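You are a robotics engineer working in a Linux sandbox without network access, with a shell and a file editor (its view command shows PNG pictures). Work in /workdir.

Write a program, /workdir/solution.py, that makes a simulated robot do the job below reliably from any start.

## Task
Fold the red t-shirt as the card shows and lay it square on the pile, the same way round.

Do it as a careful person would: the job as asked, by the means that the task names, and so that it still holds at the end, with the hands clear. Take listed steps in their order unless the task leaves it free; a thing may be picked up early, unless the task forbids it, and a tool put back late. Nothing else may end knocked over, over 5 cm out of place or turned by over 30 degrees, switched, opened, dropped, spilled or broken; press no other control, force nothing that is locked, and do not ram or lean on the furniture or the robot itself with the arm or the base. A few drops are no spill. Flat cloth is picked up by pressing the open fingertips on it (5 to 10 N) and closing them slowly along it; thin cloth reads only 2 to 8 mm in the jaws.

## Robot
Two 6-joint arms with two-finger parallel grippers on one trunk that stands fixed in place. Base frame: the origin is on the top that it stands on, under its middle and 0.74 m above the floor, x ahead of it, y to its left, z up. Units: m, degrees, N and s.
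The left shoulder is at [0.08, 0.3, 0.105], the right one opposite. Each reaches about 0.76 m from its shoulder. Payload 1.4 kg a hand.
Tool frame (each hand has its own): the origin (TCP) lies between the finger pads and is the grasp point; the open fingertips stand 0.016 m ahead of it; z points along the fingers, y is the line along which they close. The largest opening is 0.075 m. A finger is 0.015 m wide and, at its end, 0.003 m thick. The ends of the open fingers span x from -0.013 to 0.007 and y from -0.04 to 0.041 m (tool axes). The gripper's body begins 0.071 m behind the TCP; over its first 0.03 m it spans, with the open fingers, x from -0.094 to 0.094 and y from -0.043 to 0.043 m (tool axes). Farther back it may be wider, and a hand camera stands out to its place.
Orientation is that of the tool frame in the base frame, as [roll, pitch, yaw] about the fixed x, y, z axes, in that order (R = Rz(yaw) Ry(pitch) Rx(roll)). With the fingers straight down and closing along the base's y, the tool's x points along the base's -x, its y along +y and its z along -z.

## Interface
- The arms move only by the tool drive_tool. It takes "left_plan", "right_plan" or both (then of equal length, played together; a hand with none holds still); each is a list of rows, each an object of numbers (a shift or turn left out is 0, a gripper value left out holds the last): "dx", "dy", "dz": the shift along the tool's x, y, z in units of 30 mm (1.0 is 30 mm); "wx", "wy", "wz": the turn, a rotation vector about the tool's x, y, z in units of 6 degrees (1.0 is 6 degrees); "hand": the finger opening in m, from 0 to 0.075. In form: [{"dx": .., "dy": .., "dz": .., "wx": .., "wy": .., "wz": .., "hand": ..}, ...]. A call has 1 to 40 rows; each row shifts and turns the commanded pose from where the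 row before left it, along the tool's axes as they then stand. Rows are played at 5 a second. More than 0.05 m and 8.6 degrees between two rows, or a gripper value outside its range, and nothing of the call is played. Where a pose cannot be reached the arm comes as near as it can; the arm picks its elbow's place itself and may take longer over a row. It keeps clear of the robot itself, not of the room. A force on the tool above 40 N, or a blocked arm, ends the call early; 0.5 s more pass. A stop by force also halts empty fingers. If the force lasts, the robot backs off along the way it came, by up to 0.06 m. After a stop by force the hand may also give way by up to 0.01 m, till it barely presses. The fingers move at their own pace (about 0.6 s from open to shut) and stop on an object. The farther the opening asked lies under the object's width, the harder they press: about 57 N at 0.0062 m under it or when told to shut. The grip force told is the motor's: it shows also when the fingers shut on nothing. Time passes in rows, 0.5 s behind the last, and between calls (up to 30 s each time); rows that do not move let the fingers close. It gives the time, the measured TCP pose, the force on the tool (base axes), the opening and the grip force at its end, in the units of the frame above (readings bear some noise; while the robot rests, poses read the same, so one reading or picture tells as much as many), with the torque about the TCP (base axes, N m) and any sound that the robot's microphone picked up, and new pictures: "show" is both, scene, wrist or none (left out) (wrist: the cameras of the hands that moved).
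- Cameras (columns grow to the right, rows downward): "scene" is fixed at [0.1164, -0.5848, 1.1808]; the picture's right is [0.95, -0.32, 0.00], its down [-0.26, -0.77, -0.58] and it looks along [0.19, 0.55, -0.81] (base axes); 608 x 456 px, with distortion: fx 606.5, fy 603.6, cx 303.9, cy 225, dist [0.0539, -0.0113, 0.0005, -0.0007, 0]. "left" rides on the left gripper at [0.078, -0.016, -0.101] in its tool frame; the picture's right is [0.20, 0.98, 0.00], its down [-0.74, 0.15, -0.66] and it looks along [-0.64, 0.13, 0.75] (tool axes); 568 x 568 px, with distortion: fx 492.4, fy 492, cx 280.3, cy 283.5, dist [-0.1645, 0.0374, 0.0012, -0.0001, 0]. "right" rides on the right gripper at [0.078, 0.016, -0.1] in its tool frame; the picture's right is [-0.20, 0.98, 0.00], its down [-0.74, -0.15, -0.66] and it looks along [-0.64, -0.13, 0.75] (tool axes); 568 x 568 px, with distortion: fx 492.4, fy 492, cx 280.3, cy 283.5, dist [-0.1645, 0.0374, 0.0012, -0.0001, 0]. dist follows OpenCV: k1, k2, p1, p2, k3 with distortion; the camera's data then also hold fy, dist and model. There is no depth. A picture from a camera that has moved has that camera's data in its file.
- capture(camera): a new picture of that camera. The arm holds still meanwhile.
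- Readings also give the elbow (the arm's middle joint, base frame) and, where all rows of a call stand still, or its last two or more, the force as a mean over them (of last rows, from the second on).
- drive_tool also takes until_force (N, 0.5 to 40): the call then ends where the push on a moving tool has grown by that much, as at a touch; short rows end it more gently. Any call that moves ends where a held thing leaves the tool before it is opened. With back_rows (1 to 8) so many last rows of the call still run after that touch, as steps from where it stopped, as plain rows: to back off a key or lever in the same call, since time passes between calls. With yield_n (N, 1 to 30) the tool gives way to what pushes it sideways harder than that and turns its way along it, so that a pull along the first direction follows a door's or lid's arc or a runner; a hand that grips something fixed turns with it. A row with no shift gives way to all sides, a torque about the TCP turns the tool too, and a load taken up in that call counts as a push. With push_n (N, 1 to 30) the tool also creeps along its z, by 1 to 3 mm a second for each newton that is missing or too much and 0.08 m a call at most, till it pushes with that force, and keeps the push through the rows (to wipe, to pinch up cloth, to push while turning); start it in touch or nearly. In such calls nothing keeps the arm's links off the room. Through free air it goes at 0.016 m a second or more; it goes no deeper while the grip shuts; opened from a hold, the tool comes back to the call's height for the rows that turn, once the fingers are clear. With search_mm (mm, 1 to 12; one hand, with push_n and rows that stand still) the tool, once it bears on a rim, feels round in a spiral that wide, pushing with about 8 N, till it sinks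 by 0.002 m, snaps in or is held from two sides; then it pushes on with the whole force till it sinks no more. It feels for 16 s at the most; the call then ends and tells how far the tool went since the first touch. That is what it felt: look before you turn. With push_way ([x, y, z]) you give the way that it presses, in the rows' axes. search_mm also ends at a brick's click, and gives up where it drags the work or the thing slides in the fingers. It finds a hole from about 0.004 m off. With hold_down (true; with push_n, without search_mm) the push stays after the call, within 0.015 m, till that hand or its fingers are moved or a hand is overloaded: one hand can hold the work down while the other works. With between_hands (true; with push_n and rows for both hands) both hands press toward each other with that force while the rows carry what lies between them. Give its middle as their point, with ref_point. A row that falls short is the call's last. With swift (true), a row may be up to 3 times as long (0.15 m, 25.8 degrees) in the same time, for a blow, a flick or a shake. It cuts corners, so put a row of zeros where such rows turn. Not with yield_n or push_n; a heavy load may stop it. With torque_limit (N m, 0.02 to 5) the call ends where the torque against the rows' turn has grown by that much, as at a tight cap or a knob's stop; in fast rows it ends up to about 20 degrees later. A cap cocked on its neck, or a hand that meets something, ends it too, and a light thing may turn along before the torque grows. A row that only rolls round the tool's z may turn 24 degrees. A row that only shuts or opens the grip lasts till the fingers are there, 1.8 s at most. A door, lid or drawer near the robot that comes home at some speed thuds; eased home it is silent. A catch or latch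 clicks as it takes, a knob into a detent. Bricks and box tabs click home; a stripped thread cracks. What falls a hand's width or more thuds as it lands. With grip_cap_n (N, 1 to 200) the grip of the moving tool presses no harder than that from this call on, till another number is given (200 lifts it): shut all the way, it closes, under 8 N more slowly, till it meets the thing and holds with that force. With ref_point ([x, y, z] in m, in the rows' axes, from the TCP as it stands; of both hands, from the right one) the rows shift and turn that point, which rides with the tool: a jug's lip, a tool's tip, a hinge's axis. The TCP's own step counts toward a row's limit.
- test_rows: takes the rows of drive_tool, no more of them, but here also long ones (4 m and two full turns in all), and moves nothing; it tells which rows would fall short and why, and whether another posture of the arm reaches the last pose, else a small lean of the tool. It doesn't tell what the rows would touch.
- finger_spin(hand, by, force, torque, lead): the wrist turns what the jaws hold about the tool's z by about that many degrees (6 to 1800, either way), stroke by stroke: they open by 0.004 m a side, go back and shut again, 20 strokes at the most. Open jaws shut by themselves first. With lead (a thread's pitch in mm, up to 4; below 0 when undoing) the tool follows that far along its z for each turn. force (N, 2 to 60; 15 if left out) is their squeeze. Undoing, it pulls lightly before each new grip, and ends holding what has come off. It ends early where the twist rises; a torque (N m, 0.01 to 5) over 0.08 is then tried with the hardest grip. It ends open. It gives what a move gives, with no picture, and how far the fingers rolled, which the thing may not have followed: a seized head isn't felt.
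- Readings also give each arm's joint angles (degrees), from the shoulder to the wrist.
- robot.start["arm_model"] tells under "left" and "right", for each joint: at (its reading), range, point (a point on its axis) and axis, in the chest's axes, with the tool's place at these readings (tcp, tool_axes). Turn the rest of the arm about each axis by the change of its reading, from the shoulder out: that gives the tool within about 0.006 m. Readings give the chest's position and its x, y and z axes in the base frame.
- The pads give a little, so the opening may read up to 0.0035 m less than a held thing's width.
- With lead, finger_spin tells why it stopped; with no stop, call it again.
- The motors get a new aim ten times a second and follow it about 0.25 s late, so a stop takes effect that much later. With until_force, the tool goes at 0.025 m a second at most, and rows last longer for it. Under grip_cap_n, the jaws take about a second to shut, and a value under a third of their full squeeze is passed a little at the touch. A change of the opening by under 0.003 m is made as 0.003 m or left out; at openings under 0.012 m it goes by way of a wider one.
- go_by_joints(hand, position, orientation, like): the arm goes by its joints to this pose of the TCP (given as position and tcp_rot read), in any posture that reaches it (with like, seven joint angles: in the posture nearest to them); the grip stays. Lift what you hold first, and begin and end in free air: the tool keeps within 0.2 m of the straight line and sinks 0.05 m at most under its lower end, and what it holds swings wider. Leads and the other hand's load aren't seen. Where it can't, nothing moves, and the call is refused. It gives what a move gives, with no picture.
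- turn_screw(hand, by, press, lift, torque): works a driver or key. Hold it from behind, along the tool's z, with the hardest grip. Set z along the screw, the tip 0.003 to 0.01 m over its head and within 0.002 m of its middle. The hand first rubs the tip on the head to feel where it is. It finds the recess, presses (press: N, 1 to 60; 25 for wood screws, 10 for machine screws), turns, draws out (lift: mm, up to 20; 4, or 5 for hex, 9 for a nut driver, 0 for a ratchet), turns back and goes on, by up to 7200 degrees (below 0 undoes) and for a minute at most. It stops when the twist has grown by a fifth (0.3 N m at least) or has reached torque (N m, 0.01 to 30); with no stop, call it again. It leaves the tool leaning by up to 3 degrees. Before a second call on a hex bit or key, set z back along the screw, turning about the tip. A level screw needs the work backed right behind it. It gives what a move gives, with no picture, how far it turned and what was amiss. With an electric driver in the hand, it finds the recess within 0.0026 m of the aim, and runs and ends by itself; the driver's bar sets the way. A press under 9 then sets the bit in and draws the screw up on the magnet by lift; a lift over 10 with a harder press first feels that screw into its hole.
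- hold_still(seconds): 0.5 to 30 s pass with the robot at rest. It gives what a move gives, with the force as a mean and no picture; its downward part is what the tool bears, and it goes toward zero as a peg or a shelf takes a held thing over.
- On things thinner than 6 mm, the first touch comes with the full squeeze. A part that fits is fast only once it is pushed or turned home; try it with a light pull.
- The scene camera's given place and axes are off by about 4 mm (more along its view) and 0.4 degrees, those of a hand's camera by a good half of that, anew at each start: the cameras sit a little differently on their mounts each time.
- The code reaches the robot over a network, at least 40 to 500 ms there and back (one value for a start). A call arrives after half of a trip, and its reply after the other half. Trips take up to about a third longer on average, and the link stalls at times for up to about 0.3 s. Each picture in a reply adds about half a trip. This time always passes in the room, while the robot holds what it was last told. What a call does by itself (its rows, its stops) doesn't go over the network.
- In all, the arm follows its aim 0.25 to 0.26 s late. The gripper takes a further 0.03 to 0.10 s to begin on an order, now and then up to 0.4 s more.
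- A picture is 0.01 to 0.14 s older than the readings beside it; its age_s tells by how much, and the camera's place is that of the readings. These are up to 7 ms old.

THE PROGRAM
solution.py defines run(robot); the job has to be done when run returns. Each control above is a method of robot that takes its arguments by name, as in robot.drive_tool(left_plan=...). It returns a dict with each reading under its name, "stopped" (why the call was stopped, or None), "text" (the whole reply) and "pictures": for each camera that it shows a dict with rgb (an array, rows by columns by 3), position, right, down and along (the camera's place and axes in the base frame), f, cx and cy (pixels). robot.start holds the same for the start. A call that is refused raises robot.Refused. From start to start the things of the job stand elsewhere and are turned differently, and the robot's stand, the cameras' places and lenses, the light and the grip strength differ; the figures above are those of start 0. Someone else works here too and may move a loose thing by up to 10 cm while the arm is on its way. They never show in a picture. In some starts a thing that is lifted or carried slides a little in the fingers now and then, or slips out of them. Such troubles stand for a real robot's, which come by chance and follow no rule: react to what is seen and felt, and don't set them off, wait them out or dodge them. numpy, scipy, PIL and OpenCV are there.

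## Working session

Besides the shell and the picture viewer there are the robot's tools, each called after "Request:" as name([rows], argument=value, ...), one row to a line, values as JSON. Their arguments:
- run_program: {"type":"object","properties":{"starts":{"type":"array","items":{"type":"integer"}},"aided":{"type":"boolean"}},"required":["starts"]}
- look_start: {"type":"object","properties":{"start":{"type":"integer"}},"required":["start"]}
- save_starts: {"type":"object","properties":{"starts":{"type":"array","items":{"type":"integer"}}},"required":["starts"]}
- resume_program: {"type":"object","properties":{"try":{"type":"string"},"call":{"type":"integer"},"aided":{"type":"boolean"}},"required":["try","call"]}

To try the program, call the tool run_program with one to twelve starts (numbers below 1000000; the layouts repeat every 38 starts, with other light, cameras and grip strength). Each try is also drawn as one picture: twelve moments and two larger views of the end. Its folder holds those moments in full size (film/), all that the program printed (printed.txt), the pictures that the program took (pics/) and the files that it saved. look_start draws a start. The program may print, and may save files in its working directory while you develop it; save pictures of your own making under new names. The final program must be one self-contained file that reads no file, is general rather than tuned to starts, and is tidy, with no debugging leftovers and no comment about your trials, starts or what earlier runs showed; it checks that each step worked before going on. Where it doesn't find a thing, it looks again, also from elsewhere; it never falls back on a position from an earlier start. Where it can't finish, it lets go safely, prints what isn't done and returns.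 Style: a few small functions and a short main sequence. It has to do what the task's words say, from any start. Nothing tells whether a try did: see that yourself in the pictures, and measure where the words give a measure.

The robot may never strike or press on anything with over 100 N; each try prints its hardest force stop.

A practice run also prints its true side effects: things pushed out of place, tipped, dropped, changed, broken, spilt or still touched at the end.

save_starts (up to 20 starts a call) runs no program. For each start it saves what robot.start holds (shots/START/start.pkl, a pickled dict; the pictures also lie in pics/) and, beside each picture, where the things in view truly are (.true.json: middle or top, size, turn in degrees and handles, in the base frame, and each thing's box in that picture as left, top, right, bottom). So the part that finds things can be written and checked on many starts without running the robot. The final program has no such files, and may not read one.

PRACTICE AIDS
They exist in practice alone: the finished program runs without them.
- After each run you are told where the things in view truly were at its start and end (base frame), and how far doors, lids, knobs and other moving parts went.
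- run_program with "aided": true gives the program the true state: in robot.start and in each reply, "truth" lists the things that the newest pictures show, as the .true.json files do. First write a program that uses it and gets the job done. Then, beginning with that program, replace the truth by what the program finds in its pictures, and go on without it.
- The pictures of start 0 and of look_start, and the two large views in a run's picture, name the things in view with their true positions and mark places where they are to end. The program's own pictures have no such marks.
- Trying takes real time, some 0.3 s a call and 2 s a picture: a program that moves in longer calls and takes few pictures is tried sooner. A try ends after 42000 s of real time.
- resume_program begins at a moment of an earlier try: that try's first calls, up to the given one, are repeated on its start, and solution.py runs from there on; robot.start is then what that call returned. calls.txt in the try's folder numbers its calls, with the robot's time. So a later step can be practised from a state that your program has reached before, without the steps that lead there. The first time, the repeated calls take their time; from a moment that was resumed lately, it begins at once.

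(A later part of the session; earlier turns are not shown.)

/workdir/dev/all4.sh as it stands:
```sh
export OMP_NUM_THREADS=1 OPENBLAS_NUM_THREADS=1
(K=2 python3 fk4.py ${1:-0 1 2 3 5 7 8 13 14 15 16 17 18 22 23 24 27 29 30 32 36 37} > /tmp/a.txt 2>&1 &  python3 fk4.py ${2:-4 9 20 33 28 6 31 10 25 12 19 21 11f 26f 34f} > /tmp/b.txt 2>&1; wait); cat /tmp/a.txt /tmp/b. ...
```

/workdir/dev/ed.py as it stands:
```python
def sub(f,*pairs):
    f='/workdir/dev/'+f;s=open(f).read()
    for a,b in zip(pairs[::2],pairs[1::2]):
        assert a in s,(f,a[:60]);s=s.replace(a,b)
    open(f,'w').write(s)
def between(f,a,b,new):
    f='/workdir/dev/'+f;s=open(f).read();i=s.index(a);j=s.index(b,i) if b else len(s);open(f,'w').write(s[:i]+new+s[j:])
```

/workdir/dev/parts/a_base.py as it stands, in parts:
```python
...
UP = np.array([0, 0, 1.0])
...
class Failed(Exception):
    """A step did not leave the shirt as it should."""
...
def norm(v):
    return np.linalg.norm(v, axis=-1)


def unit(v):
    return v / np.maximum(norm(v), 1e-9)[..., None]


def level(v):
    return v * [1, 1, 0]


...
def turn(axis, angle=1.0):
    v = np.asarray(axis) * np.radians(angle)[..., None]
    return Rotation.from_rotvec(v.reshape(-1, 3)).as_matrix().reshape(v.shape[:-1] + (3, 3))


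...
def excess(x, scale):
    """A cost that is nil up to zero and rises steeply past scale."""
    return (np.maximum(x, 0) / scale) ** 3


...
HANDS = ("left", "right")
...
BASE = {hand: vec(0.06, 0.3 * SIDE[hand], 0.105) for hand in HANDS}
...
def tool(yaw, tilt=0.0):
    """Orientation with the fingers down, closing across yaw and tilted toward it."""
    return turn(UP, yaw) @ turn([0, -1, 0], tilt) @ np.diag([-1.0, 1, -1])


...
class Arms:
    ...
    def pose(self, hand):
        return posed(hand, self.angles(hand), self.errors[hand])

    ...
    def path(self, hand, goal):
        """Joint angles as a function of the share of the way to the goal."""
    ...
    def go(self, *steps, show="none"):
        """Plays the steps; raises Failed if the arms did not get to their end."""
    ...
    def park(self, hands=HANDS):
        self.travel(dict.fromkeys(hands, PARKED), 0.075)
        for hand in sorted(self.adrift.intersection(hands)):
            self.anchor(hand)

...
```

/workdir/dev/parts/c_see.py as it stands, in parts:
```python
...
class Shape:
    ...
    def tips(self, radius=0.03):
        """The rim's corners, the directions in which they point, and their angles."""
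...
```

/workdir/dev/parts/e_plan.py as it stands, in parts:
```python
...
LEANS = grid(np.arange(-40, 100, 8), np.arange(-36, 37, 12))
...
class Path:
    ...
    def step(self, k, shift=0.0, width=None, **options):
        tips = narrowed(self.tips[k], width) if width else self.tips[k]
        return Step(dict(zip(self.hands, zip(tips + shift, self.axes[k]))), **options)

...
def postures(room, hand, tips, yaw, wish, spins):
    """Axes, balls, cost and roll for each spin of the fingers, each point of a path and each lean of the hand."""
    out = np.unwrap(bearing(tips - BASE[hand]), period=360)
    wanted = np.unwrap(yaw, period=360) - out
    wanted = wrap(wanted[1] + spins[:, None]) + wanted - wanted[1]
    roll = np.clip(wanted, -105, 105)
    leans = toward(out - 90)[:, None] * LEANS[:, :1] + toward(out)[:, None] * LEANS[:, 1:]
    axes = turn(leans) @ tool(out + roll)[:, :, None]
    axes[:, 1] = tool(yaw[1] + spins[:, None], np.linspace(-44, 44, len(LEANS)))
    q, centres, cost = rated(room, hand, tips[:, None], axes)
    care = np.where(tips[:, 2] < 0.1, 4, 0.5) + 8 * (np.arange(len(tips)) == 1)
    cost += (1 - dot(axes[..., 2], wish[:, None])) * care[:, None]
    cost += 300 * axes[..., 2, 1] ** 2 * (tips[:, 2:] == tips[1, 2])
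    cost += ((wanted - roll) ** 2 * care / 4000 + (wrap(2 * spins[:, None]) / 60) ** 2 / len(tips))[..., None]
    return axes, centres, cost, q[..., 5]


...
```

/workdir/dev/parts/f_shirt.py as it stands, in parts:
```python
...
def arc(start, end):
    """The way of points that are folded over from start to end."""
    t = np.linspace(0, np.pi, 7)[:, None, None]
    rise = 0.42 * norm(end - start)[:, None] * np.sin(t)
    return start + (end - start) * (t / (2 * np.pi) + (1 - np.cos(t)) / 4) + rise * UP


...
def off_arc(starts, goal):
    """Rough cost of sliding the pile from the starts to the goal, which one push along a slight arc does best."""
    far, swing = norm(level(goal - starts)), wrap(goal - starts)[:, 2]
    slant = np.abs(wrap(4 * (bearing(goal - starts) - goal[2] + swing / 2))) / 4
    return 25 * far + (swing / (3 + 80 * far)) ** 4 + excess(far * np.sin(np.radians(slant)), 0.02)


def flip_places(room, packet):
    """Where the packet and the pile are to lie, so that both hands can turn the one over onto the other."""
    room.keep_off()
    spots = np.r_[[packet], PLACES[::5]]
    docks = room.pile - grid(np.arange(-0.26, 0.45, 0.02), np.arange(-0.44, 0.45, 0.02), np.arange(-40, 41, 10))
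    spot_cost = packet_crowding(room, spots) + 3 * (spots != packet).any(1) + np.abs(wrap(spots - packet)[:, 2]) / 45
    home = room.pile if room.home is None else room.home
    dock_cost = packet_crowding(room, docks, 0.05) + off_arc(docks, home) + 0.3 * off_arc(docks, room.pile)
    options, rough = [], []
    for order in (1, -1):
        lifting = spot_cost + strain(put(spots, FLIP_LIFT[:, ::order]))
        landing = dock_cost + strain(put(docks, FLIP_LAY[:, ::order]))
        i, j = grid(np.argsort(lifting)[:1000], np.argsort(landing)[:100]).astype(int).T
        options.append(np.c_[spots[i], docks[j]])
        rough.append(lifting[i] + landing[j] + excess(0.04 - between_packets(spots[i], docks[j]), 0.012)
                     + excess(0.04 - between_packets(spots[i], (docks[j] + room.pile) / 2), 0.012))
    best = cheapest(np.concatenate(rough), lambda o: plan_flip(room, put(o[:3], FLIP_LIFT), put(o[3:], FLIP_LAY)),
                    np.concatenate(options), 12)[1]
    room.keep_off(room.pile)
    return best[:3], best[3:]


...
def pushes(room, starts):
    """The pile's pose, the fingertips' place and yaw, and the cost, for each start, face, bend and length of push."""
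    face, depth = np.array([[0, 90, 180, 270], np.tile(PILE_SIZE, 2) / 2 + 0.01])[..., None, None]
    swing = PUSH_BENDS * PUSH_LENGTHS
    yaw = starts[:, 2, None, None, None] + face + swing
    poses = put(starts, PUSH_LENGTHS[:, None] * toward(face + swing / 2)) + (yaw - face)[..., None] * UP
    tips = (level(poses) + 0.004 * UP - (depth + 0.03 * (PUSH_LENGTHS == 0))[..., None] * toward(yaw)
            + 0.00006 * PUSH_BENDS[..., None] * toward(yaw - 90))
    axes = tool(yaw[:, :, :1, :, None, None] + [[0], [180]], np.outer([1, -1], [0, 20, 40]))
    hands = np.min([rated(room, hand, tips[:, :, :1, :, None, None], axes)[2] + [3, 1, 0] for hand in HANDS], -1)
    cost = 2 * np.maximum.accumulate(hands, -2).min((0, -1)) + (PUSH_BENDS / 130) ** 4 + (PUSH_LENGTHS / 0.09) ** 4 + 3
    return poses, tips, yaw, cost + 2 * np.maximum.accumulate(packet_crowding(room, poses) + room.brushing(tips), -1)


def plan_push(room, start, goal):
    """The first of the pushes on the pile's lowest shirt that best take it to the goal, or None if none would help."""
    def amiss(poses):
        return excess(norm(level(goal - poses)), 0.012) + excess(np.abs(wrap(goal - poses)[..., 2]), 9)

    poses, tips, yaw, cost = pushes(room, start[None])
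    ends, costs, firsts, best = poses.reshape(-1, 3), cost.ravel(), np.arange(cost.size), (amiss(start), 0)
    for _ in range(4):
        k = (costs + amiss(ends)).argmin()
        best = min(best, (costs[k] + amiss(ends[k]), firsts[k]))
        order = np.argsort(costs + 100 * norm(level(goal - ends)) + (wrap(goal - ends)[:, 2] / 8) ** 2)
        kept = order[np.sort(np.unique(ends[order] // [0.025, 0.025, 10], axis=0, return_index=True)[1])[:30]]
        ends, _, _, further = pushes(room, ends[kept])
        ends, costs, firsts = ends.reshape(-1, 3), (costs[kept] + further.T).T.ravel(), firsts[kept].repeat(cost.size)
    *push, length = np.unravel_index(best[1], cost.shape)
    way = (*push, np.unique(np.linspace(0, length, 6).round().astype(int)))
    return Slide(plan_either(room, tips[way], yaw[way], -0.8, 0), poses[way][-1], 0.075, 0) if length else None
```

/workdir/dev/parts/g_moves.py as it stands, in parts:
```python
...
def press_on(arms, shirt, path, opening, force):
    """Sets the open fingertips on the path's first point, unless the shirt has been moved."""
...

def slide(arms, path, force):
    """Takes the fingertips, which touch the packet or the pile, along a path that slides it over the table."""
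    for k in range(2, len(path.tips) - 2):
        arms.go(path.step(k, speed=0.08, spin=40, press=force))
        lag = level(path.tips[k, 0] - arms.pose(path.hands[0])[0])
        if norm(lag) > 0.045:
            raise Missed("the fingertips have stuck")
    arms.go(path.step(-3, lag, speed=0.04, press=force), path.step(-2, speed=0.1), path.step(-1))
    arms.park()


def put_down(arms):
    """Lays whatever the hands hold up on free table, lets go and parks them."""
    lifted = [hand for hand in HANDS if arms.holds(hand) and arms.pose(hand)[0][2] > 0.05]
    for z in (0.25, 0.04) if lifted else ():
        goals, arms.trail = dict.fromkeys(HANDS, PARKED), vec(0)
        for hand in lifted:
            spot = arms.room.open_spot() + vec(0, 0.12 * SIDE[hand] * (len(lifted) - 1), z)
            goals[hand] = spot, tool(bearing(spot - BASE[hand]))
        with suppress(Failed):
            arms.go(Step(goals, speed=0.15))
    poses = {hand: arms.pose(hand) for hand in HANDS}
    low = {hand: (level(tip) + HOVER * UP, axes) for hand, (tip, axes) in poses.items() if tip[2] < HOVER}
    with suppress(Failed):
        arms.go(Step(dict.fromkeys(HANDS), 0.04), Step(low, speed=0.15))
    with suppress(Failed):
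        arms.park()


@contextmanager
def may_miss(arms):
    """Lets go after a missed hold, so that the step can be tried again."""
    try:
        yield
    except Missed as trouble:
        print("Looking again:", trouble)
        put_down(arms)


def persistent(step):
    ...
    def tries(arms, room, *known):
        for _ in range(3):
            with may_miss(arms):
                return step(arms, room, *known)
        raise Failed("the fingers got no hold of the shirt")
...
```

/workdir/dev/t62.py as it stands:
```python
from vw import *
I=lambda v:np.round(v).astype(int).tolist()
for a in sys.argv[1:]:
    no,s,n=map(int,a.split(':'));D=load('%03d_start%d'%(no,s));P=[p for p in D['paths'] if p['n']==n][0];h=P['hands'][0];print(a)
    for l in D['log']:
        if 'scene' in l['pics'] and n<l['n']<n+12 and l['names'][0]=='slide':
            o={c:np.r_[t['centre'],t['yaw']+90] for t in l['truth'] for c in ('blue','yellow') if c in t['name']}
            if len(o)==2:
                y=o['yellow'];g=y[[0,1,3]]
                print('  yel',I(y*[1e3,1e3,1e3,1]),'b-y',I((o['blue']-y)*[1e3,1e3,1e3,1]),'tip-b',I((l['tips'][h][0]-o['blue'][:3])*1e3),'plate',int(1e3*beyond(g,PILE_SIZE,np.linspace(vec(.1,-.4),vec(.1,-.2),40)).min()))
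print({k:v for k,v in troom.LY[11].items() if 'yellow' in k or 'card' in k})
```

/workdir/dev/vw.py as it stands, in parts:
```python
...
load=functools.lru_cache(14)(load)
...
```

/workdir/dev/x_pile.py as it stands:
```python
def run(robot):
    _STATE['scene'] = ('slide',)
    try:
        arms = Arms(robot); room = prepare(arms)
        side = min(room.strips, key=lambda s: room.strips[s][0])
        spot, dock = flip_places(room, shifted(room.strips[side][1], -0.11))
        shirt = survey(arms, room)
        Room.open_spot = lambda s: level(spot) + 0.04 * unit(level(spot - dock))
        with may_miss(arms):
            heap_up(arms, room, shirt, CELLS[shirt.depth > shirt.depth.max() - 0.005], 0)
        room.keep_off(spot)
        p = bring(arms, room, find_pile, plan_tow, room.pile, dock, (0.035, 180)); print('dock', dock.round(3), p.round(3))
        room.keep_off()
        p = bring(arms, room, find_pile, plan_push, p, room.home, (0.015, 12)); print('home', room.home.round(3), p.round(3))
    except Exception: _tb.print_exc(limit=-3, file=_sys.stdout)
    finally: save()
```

Request:
run_program(starts=[193,195,206,192,210,201,216,224,194], aided=true)

```text
start 193: the program ran to its end; ended at 272 s after 124 calls; force stops 0; side effects: none; picture: runs/038_start193/film.png
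truly, at the start (base frame, m): red t-shirt middle [0.344, 0.15, 0.028], its own corners (two of the hem, then the upper outer ends) [[0.389, 0.102, 0.002], [0.409, 0.192, 0.002], [0.397, 0.231, 0.001], [0.34, 0.057, 0.001]], the middle of its top edge [0.269, 0.219, 0.002], 21% lying open; folded blue t-shirt middle [0.57, 0.436, 0.031], turned 29.0 degrees; folded yellow t-shirt middle [0.573, 0.448, 0.01], turned 26.0 degrees; folding card middle [0.28, 0.578, 0.133], turned 37.0 degrees
truly, at the end (base frame, m): red t-shirt middle [0.292, -0.068, 0.026], its own corners (two of the hem, then the upper outer ends) [[0.322, -0.055, 0.023], [0.307, -0.031, 0.025], [0.302, 0.012, 0.001], [0.401, -0.04, 0.001]], the middle of its top edge [0.24, 0.005, 0.002], 18% lying open; folding card middle [0.28, 0.578, 0.133], turned 37.0 degrees; folded yellow t-shirt middle [0.568, 0.425, 0.01], turned 33.0 degrees; folded blue t-shirt middle [0.579, 0.416, 0.031], turned 33.0 degrees
dock [  0.387   0.244 150.178] [  0.388   0.253 150.128]
home [  0.568   0.442 119.846] [  0.575   0.424 123.861]

start 195: the program ran to its end; ended at 269 s after 130 calls; force stops 0; side effects: none; picture: runs/038_start195/film.png
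truly, at the start (base frame, m): red t-shirt middle [0.248, 0.111, 0.028], its own corners (two of the hem, then the upper outer ends) [[0.281, 0.054, 0.002], [0.321, 0.137, 0.002], [0.318, 0.177, 0.001], [0.222, 0.021, 0.001]], the middle of its top edge [0.191, 0.196, 0.002], 20% lying open; folded blue t-shirt middle [0.465, 0.383, 0.031], turned 36.0 degrees; folded yellow t-shirt middle [0.469, 0.4, 0.01], turned 33.0 degrees; folding card middle [0.281, 0.651, 0.133], turned 37.0 degrees
truly, at the end (base frame, m): red t-shirt middle [0.332, 0.057, 0.026], its own corners (two of the hem, then the upper outer ends) [[0.387, 0.033, 0.008], [0.398, 0.086, 0.001], [0.278, 0.129, 0.001], [0.382, 0.005, 0.001]], the middle of its top edge [0.259, 0.093, 0.001], 17% lying open; folded blue t-shirt middle [0.487, 0.438, 0.031], turned 49.0 degrees; folded yellow t-shirt middle [0.481, 0.421, 0.01], turned 48.0 degrees; folding card middle [0.281, 0.651, 0.133], turned 37.0 degrees
dock [  0.517   0.302 136.756] [  0.51    0.306 137.249]
home [  0.455   0.386 126.648] [  0.478   0.439 139.433]

start 206: the program ran to its end; ended at 250 s after 113 calls; force stops 0; side effects: none; picture: runs/038_start206/film.png
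truly, at the start (base frame, m): red t-shirt middle [0.309, 0.195, 0.028], its own corners (two of the hem, then the upper outer ends) [[0.361, 0.155, 0.002], [0.366, 0.247, 0.002], [0.347, 0.284, 0.001], [0.321, 0.102, 0.001]], the middle of its top edge [0.223, 0.25, 0.002], 21% lying open; folded blue t-shirt middle [0.448, 0.417, 0.031], turned 45.0 degrees; folded yellow t-shirt middle [0.446, 0.431, 0.01], turned 42.0 degrees; folding card middle [0.297, 0.652, 0.133], turned 40.0 degrees
truly, at the end (base frame, m): red t-shirt middle [0.307, -0.012, 0.025], its own corners (two of the hem, then the upper outer ends) [[0.337, -0.002, 0.011], [0.307, 0.044, 0.004], [0.288, 0.034, 0.001], [0.391, 0.038, 0.001]], the middle of its top edge [0.225, -0.001, 0.001], 18% lying open; folded blue t-shirt middle [0.462, 0.413, 0.031], turned 47.0 degrees; folded yellow t-shirt middle [0.442, 0.415, 0.01], turned 47.0 degrees; folding card middle [0.297, 0.652, 0.133], turned 40.0 degrees
dock [  0.357   0.278 155.217] [  0.361   0.285 153.797]
home [  0.437   0.419 135.794] [  0.452   0.414 137.567]

start 192: the program ran to its end; ended at 370 s after 173 calls; force stops 0; side effects: none; picture: runs/038_start192/film.png
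truly, at the start (base frame, m): red t-shirt middle [0.321, 0.199, 0.028], its own corners (two of the hem, then the upper outer ends) [[0.36, 0.146, 0.002], [0.39, 0.233, 0.002], [0.382, 0.273, 0.001], [0.306, 0.106, 0.001]], the middle of its top edge [0.254, 0.276, 0.002], 20% lying open; folded blue t-shirt middle [0.6, 0.401, 0.031], turned 15.0 degrees; folded yellow t-shirt middle [0.603, 0.409, 0.01], turned 13.0 degrees; folding card middle [0.292, 0.614, 0.133], turned 45.0 degrees
truly, at the end (base frame, m): red t-shirt middle [0.267, -0.04, 0.026], its own corners (two of the hem, then the upper outer ends) [[0.276, -0.007, 0.002], [0.266, 0.025, 0.002], [0.194, -0.014, 0.002], [0.376, -0.011, 0.001]], the middle of its top edge [0.195, -0.08, 0.001], 20% lying open; folding card middle [0.292, 0.614, 0.133], turned 45.0 degrees; folded yellow t-shirt middle [0.599, 0.388, 0.01], turned 19.0 degrees; folded blue t-shirt middle [0.623, 0.387, 0.031], turned 18.0 degrees
dock [  0.366   0.225 149.274] [  0.373   0.235 150.845]
Looking again: the fingertips have stuck
Looking again: the fingertips have stuck
Looking again: the fingertips have stuck
home [  0.606   0.406 106.355] [  0.629   0.392 110.025]

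start 210: the program ran to its end; ended at 297 s after 130 calls; force stops 0; side effects: none; picture: runs/038_start210/film.png
truly, at the start (base frame, m): red t-shirt middle [0.283, 0.213, 0.028], its own corners (two of the hem, then the upper outer ends) [[0.323, 0.161, 0.002], [0.353, 0.248, 0.002], [0.345, 0.288, 0.001], [0.269, 0.121, 0.001]], the middle of its top edge [0.216, 0.29, 0.002], 20% lying open; folded blue t-shirt middle [0.558, 0.541, 0.031], turned 72.0 degrees; folded yellow t-shirt middle [0.553, 0.554, 0.01], turned 70.0 degrees; folding card middle [0.28, 0.715, 0.133], turned 49.0 degrees
truly, at the end (base frame, m): red t-shirt middle [0.24, -0.028, 0.027], its own corners (two of the hem, then the upper outer ends) [[0.284, -0.015, 0.002], [0.298, 0.015, 0.013], [0.219, 0.036, 0.001], [0.317, -0.085, 0.001]], the middle of its top edge [0.147, -0.054, 0.002], 20% lying open; folding card middle [0.28, 0.715, 0.133], turned 49.0 degrees; folded yellow t-shirt middle [0.544, 0.539, 0.01], turned 65.0 degrees; folded blue t-shirt middle [0.558, 0.541, 0.031], turned 66.0 degrees
dock [  0.412   0.243 143.796] [  0.409   0.249 149.341]
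home [  0.552   0.543 163.81 ] [  0.554   0.543 156.873]

start 201: the program ran to its end; ended at 646 s after 320 calls; force stops 0; side effects: none; picture: runs/038_start201/film.png
truly, at the start (base frame, m): red t-shirt middle [0.224, -0.164, 0.028], its own corners (two of the hem, then the upper outer ends) [[0.159, -0.154, 0.002], [0.198, -0.237, 0.002], [0.232, -0.26, 0.001], [0.17, -0.088, 0.001]], the middle of its top edge [0.325, -0.172, 0.002], 20% lying open; wash basket middle [0.545, 0.37, 0.043], turned -88.0 degrees; folding card middle [0.471, -0.475, 0.133], turned -93.0 degrees; folded blue t-shirt middle [0.189, -0.544, 0.031], turned -115.0 degrees; folded yellow t-shirt middle [0.193, -0.55, 0.01], turned -118.0 degrees
truly, at the end (base frame, m): red t-shirt middle [0.201, 0.178, 0.025], its own corners (two of the hem, then the upper outer ends) [[0.192, 0.15, 0.008], [0.24, 0.115, 0.009], [0.24, 0.134, 0.001], [0.094, 0.083, 0.001]], the middle of its top edge [0.291, 0.202, 0.002], 20% lying open; folded blue t-shirt middle [0.232, -0.253, 0.031], turned -88.0 degrees; folded yellow t-shirt middle [0.24, -0.336, 0.01], turned -92.0 degrees; folding card middle [0.471, -0.475, 0.133], turned -93.0 degrees; wash basket middle [0.545, 0.37, 0.043], turned -88.0 degrees
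Traceback (most recent call last):
  File "solution.py", line 1921, in run
    p = bring(arms, room, find_pile, plan_tow, room.pile, dock, (0.035, 180)); print('dock', dock.round(3), p.round(3))
  File "solution.py", line 1711, in bring
    raise Failed("a folded shirt would not slide into place")
<run_path>.Failed: a folded shirt would not slide into place

start 216: the program ran to its end; ended at 409 s after 149 calls; force stops 0; side effects: none; picture: runs/038_start216/film.png
truly, at the start (base frame, m): red t-shirt middle [0.231, -0.242, 0.028], its own corners (two of the hem, then the upper outer ends) [[0.166, -0.233, 0.002], [0.206, -0.315, 0.002], [0.239, -0.338, 0.001], [0.176, -0.166, 0.001]], the middle of its top edge [0.332, -0.25, 0.002], 21% lying open; wash basket middle [0.545, 0.32, 0.043], turned -88.0 degrees; folding card middle [0.56, -0.577, 0.133], turned -87.0 degrees; folded blue t-shirt middle [0.202, -0.588, 0.031], turned -109.0 degrees; folded yellow t-shirt middle [0.208, -0.596, 0.01], turned -112.0 degrees
truly, at the end (base frame, m): red t-shirt middle [0.256, 0.115, 0.027], its own corners (two of the hem, then the upper outer ends) [[0.241, 0.099, 0.01], [0.274, 0.076, 0.032], [0.295, 0.038, 0.001], [0.179, 0.063, 0.001]], the middle of its top edge [0.346, 0.112, 0.003], 19% lying open; folded blue t-shirt middle [0.201, -0.584, 0.031], turned -109.0 degrees; folded yellow t-shirt middle [0.215, -0.577, 0.01], turned -110.0 degrees; wash basket middle [0.545, 0.32, 0.043], turned -88.0 degrees; folding card middle [0.56, -0.577, 0.133], turned -87.0 degrees
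dock [  0.342  -0.166 -18.459] [  0.331  -0.189 -26.884]
home [  0.202  -0.586 -18.379] [  0.2    -0.582 -18.032]

start 224: the program ran to its end; ended at 256 s after 110 calls; force stops 1, the hardest at 40 N; side effects: none; picture: runs/038_start224/film.png
truly, at the start (base frame, m): red t-shirt middle [0.214, -0.082, 0.028], its own corners (two of the hem, then the upper outer ends) [[0.158, -0.047, 0.002], [0.161, -0.139, 0.002], [0.182, -0.174, 0.001], [0.195, 0.009, 0.001]], the middle of its top edge [0.304, -0.131, 0.002], 21% lying open; folding card middle [0.529, -0.455, 0.133], turned -98.0 degrees; wash basket middle [0.545, 0.42, 0.043], turned -88.0 degrees; folded blue t-shirt middle [0.165, -0.505, 0.031], turned -55.0 degrees; folded yellow t-shirt middle [0.176, -0.508, 0.01], turned -58.0 degrees
truly, at the end (base frame, m): red t-shirt middle [0.314, 0.227, 0.026], its own corners (two of the hem, then the upper outer ends) [[0.239, 0.161, 0.002], [0.253, 0.19, 0.009], [0.348, 0.199, 0.001], [0.255, 0.236, 0.001]], the middle of its top edge [0.41, 0.236, 0.02], 18% lying open; folded yellow t-shirt middle [0.288, -0.333, 0.01], turned -24.0 degrees; folded blue t-shirt middle [0.281, -0.337, 0.031], turned -22.0 degrees; folding card middle [0.529, -0.455, 0.133], turned -98.0 degrees; wash basket middle [0.545, 0.42, 0.043], turned -88.0 degrees
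dock [ 0.335 -0.185 75.368] [ 0.326 -0.193 66.772]
#110 ['slide', 'bring'] stopped in row 2 (right hand): the force on the tool passed its limit at 40 N (the readings are from after the stop); the commanded pose is now the me
Traceback (most recent call last):
  File "solution.py", line 325, in go
    aims = aims[self.play(aims[:40], show):]
                ~~~~~~~~~^^^^^^^^^^^^^^^^^
  File "solution.py", line 312, in play
    self.give_up(self.reply["stopped"])
    ~~~~~~~~~~~~^^^^^^^^^^^^^^^^^^^^^^^
  File "solution.py", line 301, in give_up
    raise Failed(trouble)
<run_path>.Failed: stopped in row 2 (right hand): the force on the tool passed its limit at 40 N (the readings are from after the stop); the commanded pose is now the measured one

start 194: the program ran to its end; ended at 237 s after 113 calls; force stops 0; side effects: none; picture: runs/038_start194/film.png
truly, at the start (base frame, m): red t-shirt middle [0.333, 0.266, 0.028], its own corners (two of the hem, then the upper outer ends) [[0.343, 0.202, 0.002], [0.41, 0.264, 0.002], [0.422, 0.304, 0.001], [0.277, 0.192, 0.001]], the middle of its top edge [0.309, 0.366, 0.002], 20% lying open; folded blue t-shirt middle [0.547, 0.376, 0.031], turned 79.0 degrees; folded yellow t-shirt middle [0.542, 0.387, 0.01], turned 76.0 degrees; folding card middle [0.296, 0.616, 0.133], turned 51.0 degrees
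truly, at the end (base frame, m): red t-shirt middle [0.258, 0.009, 0.026], its own corners (two of the hem, then the upper outer ends) [[0.332, 0.004, 0.001], [0.33, 0.031, 0.001], [0.299, 0.046, 0.001], [0.345, -0.009, 0.001]], the middle of its top edge [0.155, 0.077, 0.002], 20% lying open; folding card middle [0.296, 0.616, 0.133], turned 51.0 degrees; folded yellow t-shirt middle [0.539, 0.379, 0.01], turned 67.0 degrees; folded blue t-shirt middle [0.553, 0.382, 0.031], turned 66.0 degrees
dock [  0.462   0.214 149.319] [  0.458   0.218 158.604]
home [  0.539   0.375 169.826] [  0.549   0.381 157.056]
```

```bash
cd /workdir/dev; python t47.py 38 193 195 206 192 210 194 216 224 201 | head -44; python t62.py 38:201:73 38:216:67 | grep -v '^{'; grep -h "slide<" ../runs/038_start{192,224}/notes.txt | grep "o0.07" | cut -d' ' -f1,5-14 | paste - - | head -24; grep -h "flip_places\|strip_place" ../runs/038_start195/notes.txt
```

```text
== 193
 #65 l tow  face -90 [-33, 14] [-287, -90] blue [-248, -79, 30] yel [-261, -74, 30] at [391, 247, 149] y-b [-10, 10, -3]
 #85 l push face -90 [-128, 7] [0, 17] blue [94, -13, -13] yel [86, -9, -8] at [451, 321, 136] y-b [-18, 5, 2]
 #98 l push face -90 [-128, 4] [-26, 12] blue [77, -6, -7] yel [80, -8, -8] at [509, 372, 129] y-b [-14, 6, 1]
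 #111 l push face -90 [-129, 4] [-15, 9] blue [82, -10, -6] yel [86, -9, -7] at [579, 416, 123] y-b [-11, 9, 0]
== 195
 #47 l tow  face -180 [-43, -5] [-115, -3] blue [-68, 3, 0] yel [-67, 3, 1] at [427, 440, 126] y-b [5, 16, -2]
 #81 l tow  face 0 [-27, 13] [-200, 9] blue [-165, 5, 10] yel [-163, 12, 9] at [520, 303, 136] y-b [-2, 14, -3]
 #105 l push face -90 [-137, 17] [-57, 28] blue [57, -12, -13] yel [47, -9, -9] at [568, 336, 123] y-b [-11, 8, 1]
 #117 l push face 0 [-137, -5] [10, -24] blue [130, 12, 16] yel [106, 22, 14] at [487, 438, 139] y-b [-6, -17, -1]
== 206
 #65 l tow  face -90 [-42, 12] [-196, -43] blue [-149, -37, 19] yel [-156, -36, 19] at [369, 285, 154] y-b [-8, 10, -3]
 #87 l push face -90 [-133, 10] [-31, 16] blue [81, -7, -6] yel [63, -3, -4] at [411, 355, 148] y-b [-20, -5, -1]
 #100 l push face -90 [-133, 13] [-30, 22] blue [76, -13, -11] yel [82, -9, -10] at [462, 413, 137] y-b [-20, 2, 0]
== 192
 #49 l tow  face -90 [-26, 13] [-83, 27] blue [-57, 10, 3] yel [-58, 9, 3] at [542, 396, 108] y-b [3, 7, -2]
 #83 l tow  face -90 [-27, 16] [-251, -124] blue [-218, -104, 41] yel [-228, -96, 41] at [367, 230, 149] y-b [-9, 11, -2]
 #103 l push face -90 [-123, 5] [23, 24] blue [111, -25, -22] yel [105, -25, -19] at [446, 312, 127] y-b [-13, 6, 1]
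 #118 l push face -90 [-123, 0] [-8, 13] blue [81, -14, -10] yel [83, -13, -11] at [519, 349, 117] y-b [-12, 8, 0]
 #131 l push face -90 [-121, 3] [5, 11] blue [13, 0, -2] yel [12, -1, -2] at [530, 355, 115] y-b [-12, 7, 0]
 #140 l push face -90 [-122, 0] [-8, 6] blue [7, 0, -1] yel [6, -1, -1] at [536, 358, 114] y-b [-12, 6, 0]
 #150 l push face -90 [-121, 2] [-19, 6] blue [4, -1, -1] yel [4, 0, 0] at [540, 359, 113] y-b [-12, 7, 1]
 #160 l push face -90 [-122, 1] [-20, 7] blue [87, -7, -5] yel [74, -7, -5] at [623, 387, 108] y-b [-24, 1, 1]
== 210
 #69 l tow  face -90 [-34, -1] [-363, 51] blue [-326, 45, -14] yel [-330, 48, -14] at [415, 245, 148] y-b [-10, 10, -2]
 #91 l push face -90 [-130, 4] [20, 7] blue [116, 8, 8] yel [118, 6, 9] at [470, 348, 156] y-b [-8, 10, -1]
 #104 l push face -90 [-129, -1] [9, 2] blue [115, -2, -3] yel [98, 0, -2] at [519, 452, 153] y-b [-17, -4, 0]
 #117 l push face -90 [-131, -2] [-4, -5] blue [97, 6, 3] yel [100, 4, 2] at [558, 541, 156] y-b [-14, -2, -1]
== 194
 #67 l tow  face -90 [-37, 4] [-209, 62] blue [-170, 52, -11] yel [-169, 55, -11] at [463, 219, 158] y-b [-7, 13, -3]
 #87 l push face -90 [-133, 11] [-16, 23] blue [86, -14, -13] yel [64, -7, -10] at [508, 294, 145] y-b [-21, -5, 0]
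 #100 l push face -90 [-135, -5] [-4, -15] blue [98, 14, 11] yel [104, 9, 12] at [553, 382, 156] y-b [-14, -3, 1]
== 216
 #67 r tow  face -90 [-37, -1] [-480, -5] blue [-416, -7, -9] yel [-414, -9, -8] at [331, -192, -28] y-b [3, -10, -2]
 #87 l push face -90 [-133, -12] [18, -13] blue [112, 18, 8] yel [97, 18, 8] at [294, -299, -20] y-b [10, 3, -2]
 #100 r push face -90 [-133, -6] [5, -1] blue [113, 4, 1] yel [113, 4, 0] at [259, -407, -19] y-b [10, 3, -3]
 #119 r push face -90 [-135, -1] [-9, 1] blue [98, 2, 0] yel [99, 1, 0] at [229, -500, -19] y-b [9, 2, -3]
 #136 r push face -90 [-132, -1] [-18, 1] blue [89, 1, 0] yel [82, 4, 2] at [201, -584, -19] y-b [14, 7, -1]
== 224
 #71 r tow  face 180 [-25, 4] [-354, -179] blue [-322, -160, 31] yel [-321, -168, 31] at [337, -189, 66] y-b [6, 3, -3]
 #91 l push face -180 [-142, -12] [9, -14] blue [124, 8, 6] yel [119, 10, 8] at [294, -306, 72] y-b [10, 7, -1]
== 201
 #69 r push face 90 [-131, -22] [36, -27] blue [135, 27, 21] yel [133, 19, 22] at [222, -410, -4] y-b [10, -11, -2]
 #84 r tow  face -90 [-40, 17] [-339, 61] blue [-147, 3, 6] yel [-93, 1, 2] at [235, -264, 2] y-b [5, -64, -6]
#61 rows=8 l[242, 300, 200] e[-5, -1, 2] F[1, 2, 3]	#95 rows=4 l[244, 302, 202] e[-4, 0, 3] F[1, -1, 1]
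#106 rows=4 l[321, 176, 4] e[0, -3, 0] F[2, -3, 3]	#107 rows=2 l[326, 197, 5] e[-3, -6, 1] F[2, -2, 3]
#108 rows=1 l[332, 210, 4] e[-2, -6, 0] F[-5, 0, 1]	#109 rows=2 l[343, 234, 5] e[-2, -5, 1] F[1, -3, 1]
#110 rows=2S l[357, 256, 5] e[-1, -5, 1] F[-4, -1, 1]	#111 rows=5 l[343, 240, 97] e[-3, 0, 0] F[0, -1, -3]
#112 rows=4S l[245, 302, 199] e[-2, 0, 1] F[1, -2, -1]	#121 rows=3 l[355, 250, 4] e[-24, -16, 0] F[-6, -4, 6]
#122 rows=2 l[369, 270, 2] e[-26, -14, -2] F[-4, -1, 1]	#123 rows=1 l[395, 287, 3] e[-10, -5, -1] F[-3, -1, 0]
#124 rows=2 l[405, 297, 4] e[-17, -12, 0] F[-5, -2, 4]	#125 rows=1S l[422, 310, 6] e[-9, -7, 2] F[2, -5, 4]
#126 rows=7 l[413, 299, 94] e[0, -2, -4] F[-4, 1, -2]	#127 rows=5S l[247, 301, 200] e[0, -1, 1] F[0, -2, 2]
#134 rows=4 l[416, 302, 3] e[-40, -23, -1] F[-12, -3, 10]	#143 rows=3 l[423, 309, 3] e[-33, -14, -1] F[-12, -3, 9]
#144 rows=2 l[426, 310, 3] e[-51, -25, -1] F[-13, -3, 11]	#153 rows=3 l[430, 314, 4] e[-33, -15, 0] F[-9, -2, 8]
#154 rows=1 l[432, 314, 4] e[-42, -20, 0] F[-11, -4, 9]	#163 rows=3 l[433, 317, 5] e[-32, -14, 1] F[-8, -2, 7]
#164 rows=3 l[469, 336, 6] e[-6, -1, 2] F[-6, -1, -1]	#165 rows=2 l[492, 346, 10] e[-5, -1, 6] F[-9, -1, 1]
#166 rows=1 l[499, 352, 11] e[-8, -1, 7] F[-8, -1, 1]	#167 rows=2 l[504, 355, 12] e[-14, -3, 8] F[6, 0, 6]
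#168 rows=7 l[495, 349, 96] e[-1, 2, -2] F[-6, 0, -3]	#169 rows=7 l[243, 302, 200] e[-4, 1, 1] F[1, 1, 1]
#83 rows=6S l[233, 301, 204] e[-1, 2, 2] F[0, -1, 2]	#94 rows=4 l[365, -100, 6] e[3, 4, 2] F[-2, 4, 0]
#95 rows=2 l[354, -121, 5] e[3, 5, 1] F[-5, 6, 0]	#96 rows=2 l[345, -142, 5] e[4, 5, 1] F[-5, 6, 0]
#97 rows=2 l[338, -161, 5] e[7, 8, 1] F[3, -1, 1]	#98 rows=2 l[324, -191, 7] e[3, 1, 3] F[0, 0, 0]
#99 rows=5 l[332, -170, 97] e[1, -1, 0] F[3, -4, 1]	#100 rows=13S l[232, 298, 203] e[-2, -1, 1] F[1, -2, 3]
#109 rows=4 r[336, -191, 6] e[10, 30, 2] F[4, 10, 10]	#110 rows=2 r[330, -223, 7] e[7, 24, 3] F[1, 0, 1]
    strip_place<prepare 85.851 [0.325, 0.315, 67.5]
    strip_place<prepare 178.602 [0.46, -0.075, -37.5]
    flip_places<run [0.355, 0.105, 45.0] [0.517, 0.302, 136.756]Traceback (most recent call last):
  File "/workdir/dev/t62.py", line 4, in <module>
    no,s,n=map(int,a.split(':'));D=load('%03d_start%d'%(no,s));P=[p for p in D['paths'] if p['n']==n][0];h=P['hands'][0];print(a)
                                                                 ~~~~~~~~~~~~~~~~~~~~~~~~~~~~~~~~~~~~^^^
IndexError: list index out of range
```

```bash
cd /workdir/dev; python t62.py 38:201:84 38:216:67 38:210:69 | grep -v '^{'; for s in 201 216 210 193; do grep -h "slide<" ../runs/038_start$s/notes.txt | grep "o0.000" | head -7 | sed -E 's/.*e\[(.*)\] F\[(.*)\].*/e\1 F\2 |/' | tr -d ',' | tr '\n' ' '; echo; done; cat > t63.py <<'E'
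from vw import *
I=lambda v:np.round(v).astype(int).tolist();out=[]
for r in sum((runs(int(a)) for a in sys.argv[1:]),[]):
    D=load(r)
    for P in D['paths']:
        n=P['n'];h=P['hands'][0]
        if not .002<P['tips'][1,0,2]<.02 or len(P['hands'])>1: continue
        F=[];
        for l in D['log']:
            if l['n']>n+2 and l['names'][0]!='slide': break
            if l['n']>n+2: F.append(l)
        F=F[:-1]
        if len(F)<3: continue
        o=[{c:np.r_[t['centre']] for t in l['truth'] for c in ('blue','yellow') if c in t['name']} for l in F];o=[k for k in o if len(k)==2]
        if not o: continue
        d=unit(level(P['tips'][-3,0]-P['tips'][1,0]))
        out.append((int(np.sign(F[0]['tips'][h][1][:,0]@d)),int(1e3*(o[-1]['blue']-o[-1]['yellow'])@d),r[1:3]+r[-4:],'tilt',I([np.degrees(np.arcsin(l['tips'][h][1][:,2]@d)) for l in F]),'z',I([1e3*l['tips'][h][0][2] for l in F]),'b-y',I([1e3*(k['blue']-k['yellow'])@d for k in o]),'yz',I(max(k['yellow'][2] for k in o)*1e3)))
for o in sorted(out): print(*[str(k).replace(',','') for k in o])
E
python t63.py 37 38
```

```text
38:201:84
  yel [238, -366, 10, -4] b-y [-10, 11, 20, 3] tip-b [15, 46, 8] plate 25
  yel [240, -335, 10, -4] b-y [-9, 19, 20, 4] tip-b [15, 75, 8] plate 25
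  yel [240, -328, 10, -4] b-y [-5, 65, 23, 6] tip-b [12, 88, 1] plate 24
  yel [240, -328, 10, -4] b-y [-5, 64, 21, 6] tip-b [16, 156, 2] plate 24
  yel [240, -328, 10, -4] b-y [-5, 64, 21, 6] tip-b [29, 165, 1] plate 24
  yel [240, -328, 10, -4] b-y [-5, 64, 21, 6] tip-b [45, 172, 0] plate 24
  yel [240, -328, 10, -4] b-y [-5, 64, 21, 6] tip-b [57, 178, -1] plate 24
  yel [240, -328, 10, -4] b-y [-5, 64, 21, 6] tip-b [71, 186, -1] plate 24
  yel [240, -328, 10, -4] b-y [-5, 64, 21, 6] tip-b [72, 189, 113] plate 24
38:216:67
  yel [222, -549, 10, -26] b-y [-5, 6, 20, 3] tip-b [12, 39, 7] plate 64
  yel [236, -497, 10, -27] b-y [-4, 7, 20, 2] tip-b [13, 41, 7] plate 55
  yel [251, -455, 10, -29] b-y [-4, 8, 20, 3] tip-b [17, 49, 8] plate 48
  yel [264, -409, 10, -29] b-y [-4, 9, 20, 3] tip-b [18, 53, 7] plate 37
  yel [280, -362, 10, -29] b-y [-3, 9, 20, 2] tip-b [19, 57, 6] plate 30
  yel [296, -312, 10, -30] b-y [-3, 10, 20, 3] tip-b [19, 56, 6] plate 41
  yel [312, -262, 10, -31] b-y [-2, 10, 20, 3] tip-b [19, 56, 6] plate 53
  yel [329, -214, 10, -31] b-y [-3, 10, 19, 3] tip-b [20, 57, 6] plate 64
  yel [334, -202, 10, -30] b-y [-3, 10, 21, 2] tip-b [27, 58, 110] plate 69
38:210:69
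  yel [544, 530, 10, 159] b-y [5, -13, 19, 3] tip-b [-11, -34, 10] plate 750
  yel [525, 494, 10, 157] b-y [5, -13, 19, 3] tip-b [-12, -34, 10] plate 714
  yel [507, 457, 10, 155] b-y [7, -11, 19, 2] tip-b [-14, -34, 10] plate 677
  yel [487, 415, 10, 154] b-y [7, -11, 19, 2] tip-b [-15, -34, 8] plate 632
  yel [465, 378, 10, 152] b-y [8, -11, 19, 3] tip-b [-15, -34, 8] plate 591
  yel [444, 339, 10, 150] b-y [9, -10, 19, 2] tip-b [-16, -34, 9] plate 548
  yel [426, 302, 10, 148] b-y [10, -10, 19, 2] tip-b [-18, -33, 8] plate 508
  yel [408, 263, 10, 145] b-y [9, -9, 19, 3] tip-b [-19, -33, 8] plate 465
  yel [405, 255, 10, 146] b-y [10, -10, 21, 2] tip-b [-17, -31, 111] plate 457
e-2 -5 -4 F-2 -2 0 | e-2 -3 -4 F2 -1 2 | e-4 -5 -8 F-2 -1 -1 | e-4 -5 -9 F-2 -2 -1 | e-4 -3 -10 F-3 -3 -1 | e-1 -2 -11 F-4 -1 1 | e-1 -3 -12 F-2 -1 -2 | 
e-2 -4 -5 F1 -4 4 | e-4 -2 -5 F3 -3 3 | e-2 -3 -4 F1 -2 3 | e-6 -5 -5 F-3 -1 2 | e-5 -6 -6 F-3 -3 2 | e-6 -9 -6 F-3 -3 2 | e-7 -11 -6 F0 -3 4 | 
e8 12 -3 F6 4 6 | e8 14 -3 F5 4 6 | e8 16 -3 F4 4 5 | e6 11 -5 F0 2 1 | e4 11 -5 F4 4 4 | e2 10 -4 F5 2 5 | e2 11 -5 F2 2 5 | 
e4 7 -6 F-1 0 2 | e6 6 -5 F5 2 5 | e6 4 -5 F4 2 4 | e6 3 -5 F5 3 4 | e6 4 -4 F6 2 5 | e4 3 -4 F5 1 5 | e3 3 -4 F6 1 4 | 
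-1 -3 37t195 tilt [23 24 13 16 16] z [10 10 11 11 10] b-y [2 2 2 -2 -4] yz 10
-1 -3 37t206 tilt [23 23 25 28 16] z [11 9 9 10 9] b-y [3 4 2 -3 -3] yz 10
-1 -2 37t192 tilt [24 24 26 30 17] z [8 10 11 12 13] b-y [-2 -5 -7 -5 -2] yz 10
-1 -2 37t193 tilt [23 11 23 26 29] z [11 15 15 18 20] b-y [5 10 7 1 -3] yz 10
-1 0 38t192 tilt [11 23 24 25 13] z [4 5 4 5 5] b-y [12 8 6 2 -1] yz 10
-1 0 38t195 tilt [25 12 12 17] z [5 4 4 7] b-y [-10 5 4 0] yz 10
-1 1 37t193 tilt [33 19 19 19 19] z [7 9 8 9 7] b-y [3 2 3 2 1] yz 10
-1 2 38t193 tilt [19 19 19 25 25] z [3 3 4 5 4] b-y [4 3 2 2 2] yz 10
-1 2 38t193 tilt [23 23 23 24 27] z [7 6 4 5 6] b-y [4 8 8 7 2] yz 10
-1 3 38t193 tilt [27 14 13 18 18] z [4 5 5 9 7] b-y [6 7 7 6 3] yz 10
-1 4 38t192 tilt [13 13 17 16 24] z [4 2 3 4 6] b-y [5 3 3 4 5] yz 10
-1 5 37t192 tilt [19 19 24 25 26] z [9 9 8 9 9] b-y [6 5 6 6 5] yz 10
-1 6 38t216 tilt [27 27 28 32 33] z [5 4 4 6 4] b-y [1 6 9 8 7] yz 10
-1 7 38t210 tilt [27 27 27 26 26] z [4 5 5 4 5] b-y [12 11 9 9 8] yz 10
-1 9 37t210 tilt [24 14 13 27 28] z [10 12 11 8 13] b-y [5 8 9 9 9] yz 10
-1 9 38t206 tilt [22 22 13 12 16] z [7 6 4 4 7] b-y [14 13 11 11 10] yz 10
-1 9 38t224 tilt [28 28 28 28 33] z [6 5 5 5 7] b-y [8 9 9 9 10] yz 10
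-1 10 38t210 tilt [22 23 23 13 28] z [3 5 5 7 6] b-y [3 6 6 11 11] yz 10
-1 10 38t216 tilt [25 23 23 14 14] z [5 2 3 4 4] b-y [6 8 8 11 10] yz 10
-1 11 38t194 tilt [23 23 11 23 24] z [4 4 7 5 5] b-y [-5 5 11 11 11] yz 10
-1 11 38t194 tilt [24 24 24 23 23] z [4 4 4 4 4] b-y [17 17 15 13 11] yz 10
-1 11 38t206 tilt [12 11 22 22 23] z [4 4 7 5 5] b-y [7 13 13 13 11] yz 10
-1 19 37t224 tilt [25 14 28 29 34] z [10 13 15 19 25] b-y [8 12 13 13 19] yz 10
-1 19 38t192 tilt [20 7 -1 -1 5] z [5 6 10 11 12] b-y [8 14 19 20 20] yz 10
1 -4 38t210 tilt [11 25 25 26 25] z [2 3 3 3 3] b-y [0 -1 0 -2 -5] yz 10
1 2 37t210 tilt [24 12 25 26 26] z [9 9 10 14 16] b-y [-4 -2 -2 0 2] yz 10
1 3 37t216 tilt [-1 19 19 12 12] z [11 9 13 14 16] b-y [-6 2 1 4] yz 10
1 4 38t201 tilt [17 19 19 18 17] z [2 1 2 2 2] b-y [6 8 9 8 4] yz 10
1 4 38t216 tilt [29 29 14 25 25] z [1 3 4 2 3] b-y [5 5 5 5 5] yz 10
1 5 38t216 tilt [11 11 24 24 11] z [3 3 2 2 4] b-y [5 6 5 5 5] yz 10
1 12 38t195 tilt [-34 -34 -33 -18 -18] z [10 11 11 9 8] b-y [-2 10 12 13 13] yz 10
1 14 37t224 tilt [29 13 25 24 11] z [6 9 7 11 10] b-y [19 18 17 16 14] yz 10
1 20 37t216 tilt [25 25 12 27 26] z [16 17 18 21 22] b-y [0 3 8 14 21] yz 10
1 24 37t194 tilt [23 11 10 25 26] z [10 13 16 18 22] b-y [2 4 5 11 24] yz 10
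```

```bash
cd /workdir/dev; cat > /tmp/e.py <<'E'
from ed import *
sub('parts/f_shirt.py','level(poses) + 0.004 * UP','level(poses) + 0.01 * UP',
'''    """Rough cost of sliding the pile from the starts to the goal, which one push along a slight arc does best."""''',
'''    """Rough cost of pushing the pile from the starts to the goal, which is best done along one slight arc."""''',
'''    return 25 * far + (swing / (3 + 80 * far)) ** 4 + excess(far * np.sin(np.radians(slant)), 0.02)
''','''    wrists = level(starts) + 0.2 * unit(level(starts - goal))
    return (30 * far + (swing / (3 + 80 * far)) ** 4 + excess(far * np.sin(np.radians(slant)), 0.02)
            + excess(np.min([norm(level(wrists - BASE[hand])) for hand in HANDS], 0) - 0.43, 0.025))
''',''' + off_arc(docks, home) + 0.3 * off_arc(docks, room.pile)
''',''' + off_arc(docks, home) + 2 * (docks != room.pile).any(1)
''','yaw[way], -0.8, 0)','yaw[way], -0.5, 0)')
sub('parts/e_plan.py','''    axes = turn(leans) @ tool(out + roll)[:, :, None]
    axes[:, 1] = tool(yaw[1] + spins[:, None], np.linspace(-44, 44, len(LEANS)))
''','''    axes, touching = turn(leans) @ tool(out + roll)[:, :, None], tips[:, 2] == tips[1, 2]
    axes[:, touching] = tool((yaw[touching] + spins[:, None])[..., None], np.linspace(-44, 44, len(LEANS)))
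''','8 * (np.arange(len(tips)) == 1)','8 * touching','''    cost += 300 * axes[..., 2, 1] ** 2 * (tips[:, 2:] == tips[1, 2])
''','')
between('parts/g_moves.py','def slide(arms','def put_down','''def slide(arms, path, force):
    """Takes the fingertips along a path that slides a folded shirt. They keep their force, or else their height."""
    last, rise = len(path.tips) - 3, 0
    for k in range(1, last + 1):
        lag = path.tips[k, 0] - arms.pose(path.hands[0])[0]
        if norm(lag) > 0.045:
            raise Failed("the fingertips have stuck")
        rise = -lag[2] if force else rise + 0.7 * lag[2]
        arms.go(path.step(min(k + 1, last), rise * UP + (k == last) * level(lag), speed=0.08, spin=40, press=force))
    arms.go(path.step(-2, speed=0.1), path.step(-1))
    arms.park()


''')
sub('parts/g_moves.py','def may_miss(arms):','def may_miss(arms, kind=Missed):','except Missed as trouble','except kind as trouble')
sub('parts/h_job.py','''        with may_miss(arms):
            press_on(arms, shape, move.path''','''        with may_miss(arms, Failed):
            press_on(arms, shape, move.path''')
E
cat ed.py; PYTHONPATH=. python /tmp/e.py && grep -n "def put_down" parts/g_moves.py && timeout 570 bash all4.sh "3 5 16 2" "20 4 11f 34f"
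```

```text
def sub(f,*pairs):
    f='/workdir/dev/'+f;s=open(f).read()
    for a,b in zip(pairs[::2],pairs[1::2]):
        assert a in s,(f,a[:60]);s=s.replace(a,b)
    open(f,'w').write(s)
def between(f,a,b,new):
    f='/workdir/dev/'+f;s=open(f).read();i=s.index(a);j=s.index(b,i) if b else len(s);open(f,'w').write(s[:i]+new+s[j:])
155:def put_down(arms):

 3 Looking again: the fingertips have stuck Looking again: the fingertips have stuck Looking again: the fingertips have stuck Looking again: the fingertips have stuck Looking again: the fingertips have stuck Looking agai
 5 Looking again: the fingertips have stuck Looking again: the fingertips have stuck Looking again: the fingertips have stuck Looking again: the fingertips have stuck Looking again: the fingertips have stuck Looking agai
 16 Looking again: the fingertips have stuck Looking again: the fingertips have stuck Looking again: the fingertips have stuck Looking again: the fingertips have stuck Looking again: the fingertips have stuck Looking aga
 2 Looking again: the fingertips have stuck Looking again: the fingertips have stuck Looking again: the fingertips have stuck Looking again: the fingertips have stuck Looking again: the fingertips have stuck Looking agai
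 20 Looking again: the fingertips have stuck Looking again: the fingertips have stuck Looking again: the fingertips have stuck Looking again: the fingertips have stuck Looking again: the fingertips have stuck Looking aga
 4 Looking again: the fingertips have stuck Looking again: the fingertips have stuck Looking again: the fingertips have stuck Looking again: the fingertips have stuck Looking again: the fingertips have stuck Looking agai
 11f Looking again: the fingertips have stuck Looking again: the fingertips have stuck Looking again: the fingertips have stuck Looking again: the fingertips have stuck Looking again: the fingertips have stuck Looking ag
 34f Looking again: the fingertips have stuck Looking again: the fingertips have stuck Looking again: the fingertips have stuck Looking again: the fingertips have stuck Looking again: the fingertips have stuck Looking ag
```

```bash
cd /workdir/dev; cat > /tmp/e.py <<'E'
from ed import *
sub('parts/g_moves.py','rise = -lag[2] if force else rise + 0.7 * lag[2]','rise = np.clip(-lag[2] if force else rise + 0.7 * lag[2], -0.012, 0.012)','if norm(lag) > 0.045','if norm(level(lag)) > 0.045')
E
PYTHONPATH=. python /tmp/e.py && timeout 570 bash all4.sh "3 5 16 2" "20 4 11f 34f";  cat parts/*.py harness.py x_log.py x_pile.py > ../solution.py
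```

```text
 3 10 11 L0.41 9 8 1 11 0 1T0.27,30 56F p 0 p 0 p 0 end 10 6 
 5 0T0.04,0 13 16 L0.41 9 10 1 35 0 0T0.17,20 58F p 0 p 0 end 12 7 
 16 10 11 L0.41 5 4 1 13 0 0T0.16,20 62F p 0 p 0 end 6 7 
 2 7 9 L0.41 7 7 1 12 0 2T0.28,40 56F p 0 p 0 p 0 end 0 7 
 20 16 21 L0.41 4 4 1 23 0 2T0.33,-10 58F p 0 p 0 p 0 end 6 0 
 4 84 17 L0.41 13 16 1 39 0 0T0.18,-20 57F p 0 p 0 end 11 -7 
 11f 13 11 L0.41 5 3 21 0 p p 1T0.16,18 0T0.45,30 57F p 3 p 0 p 0 p 0 p 0 end 6 2 
 34f 10 10 L0.41 7 2 13 1 0T0.34,40 88F p 2 p 0 p 0 end 6 10 
```

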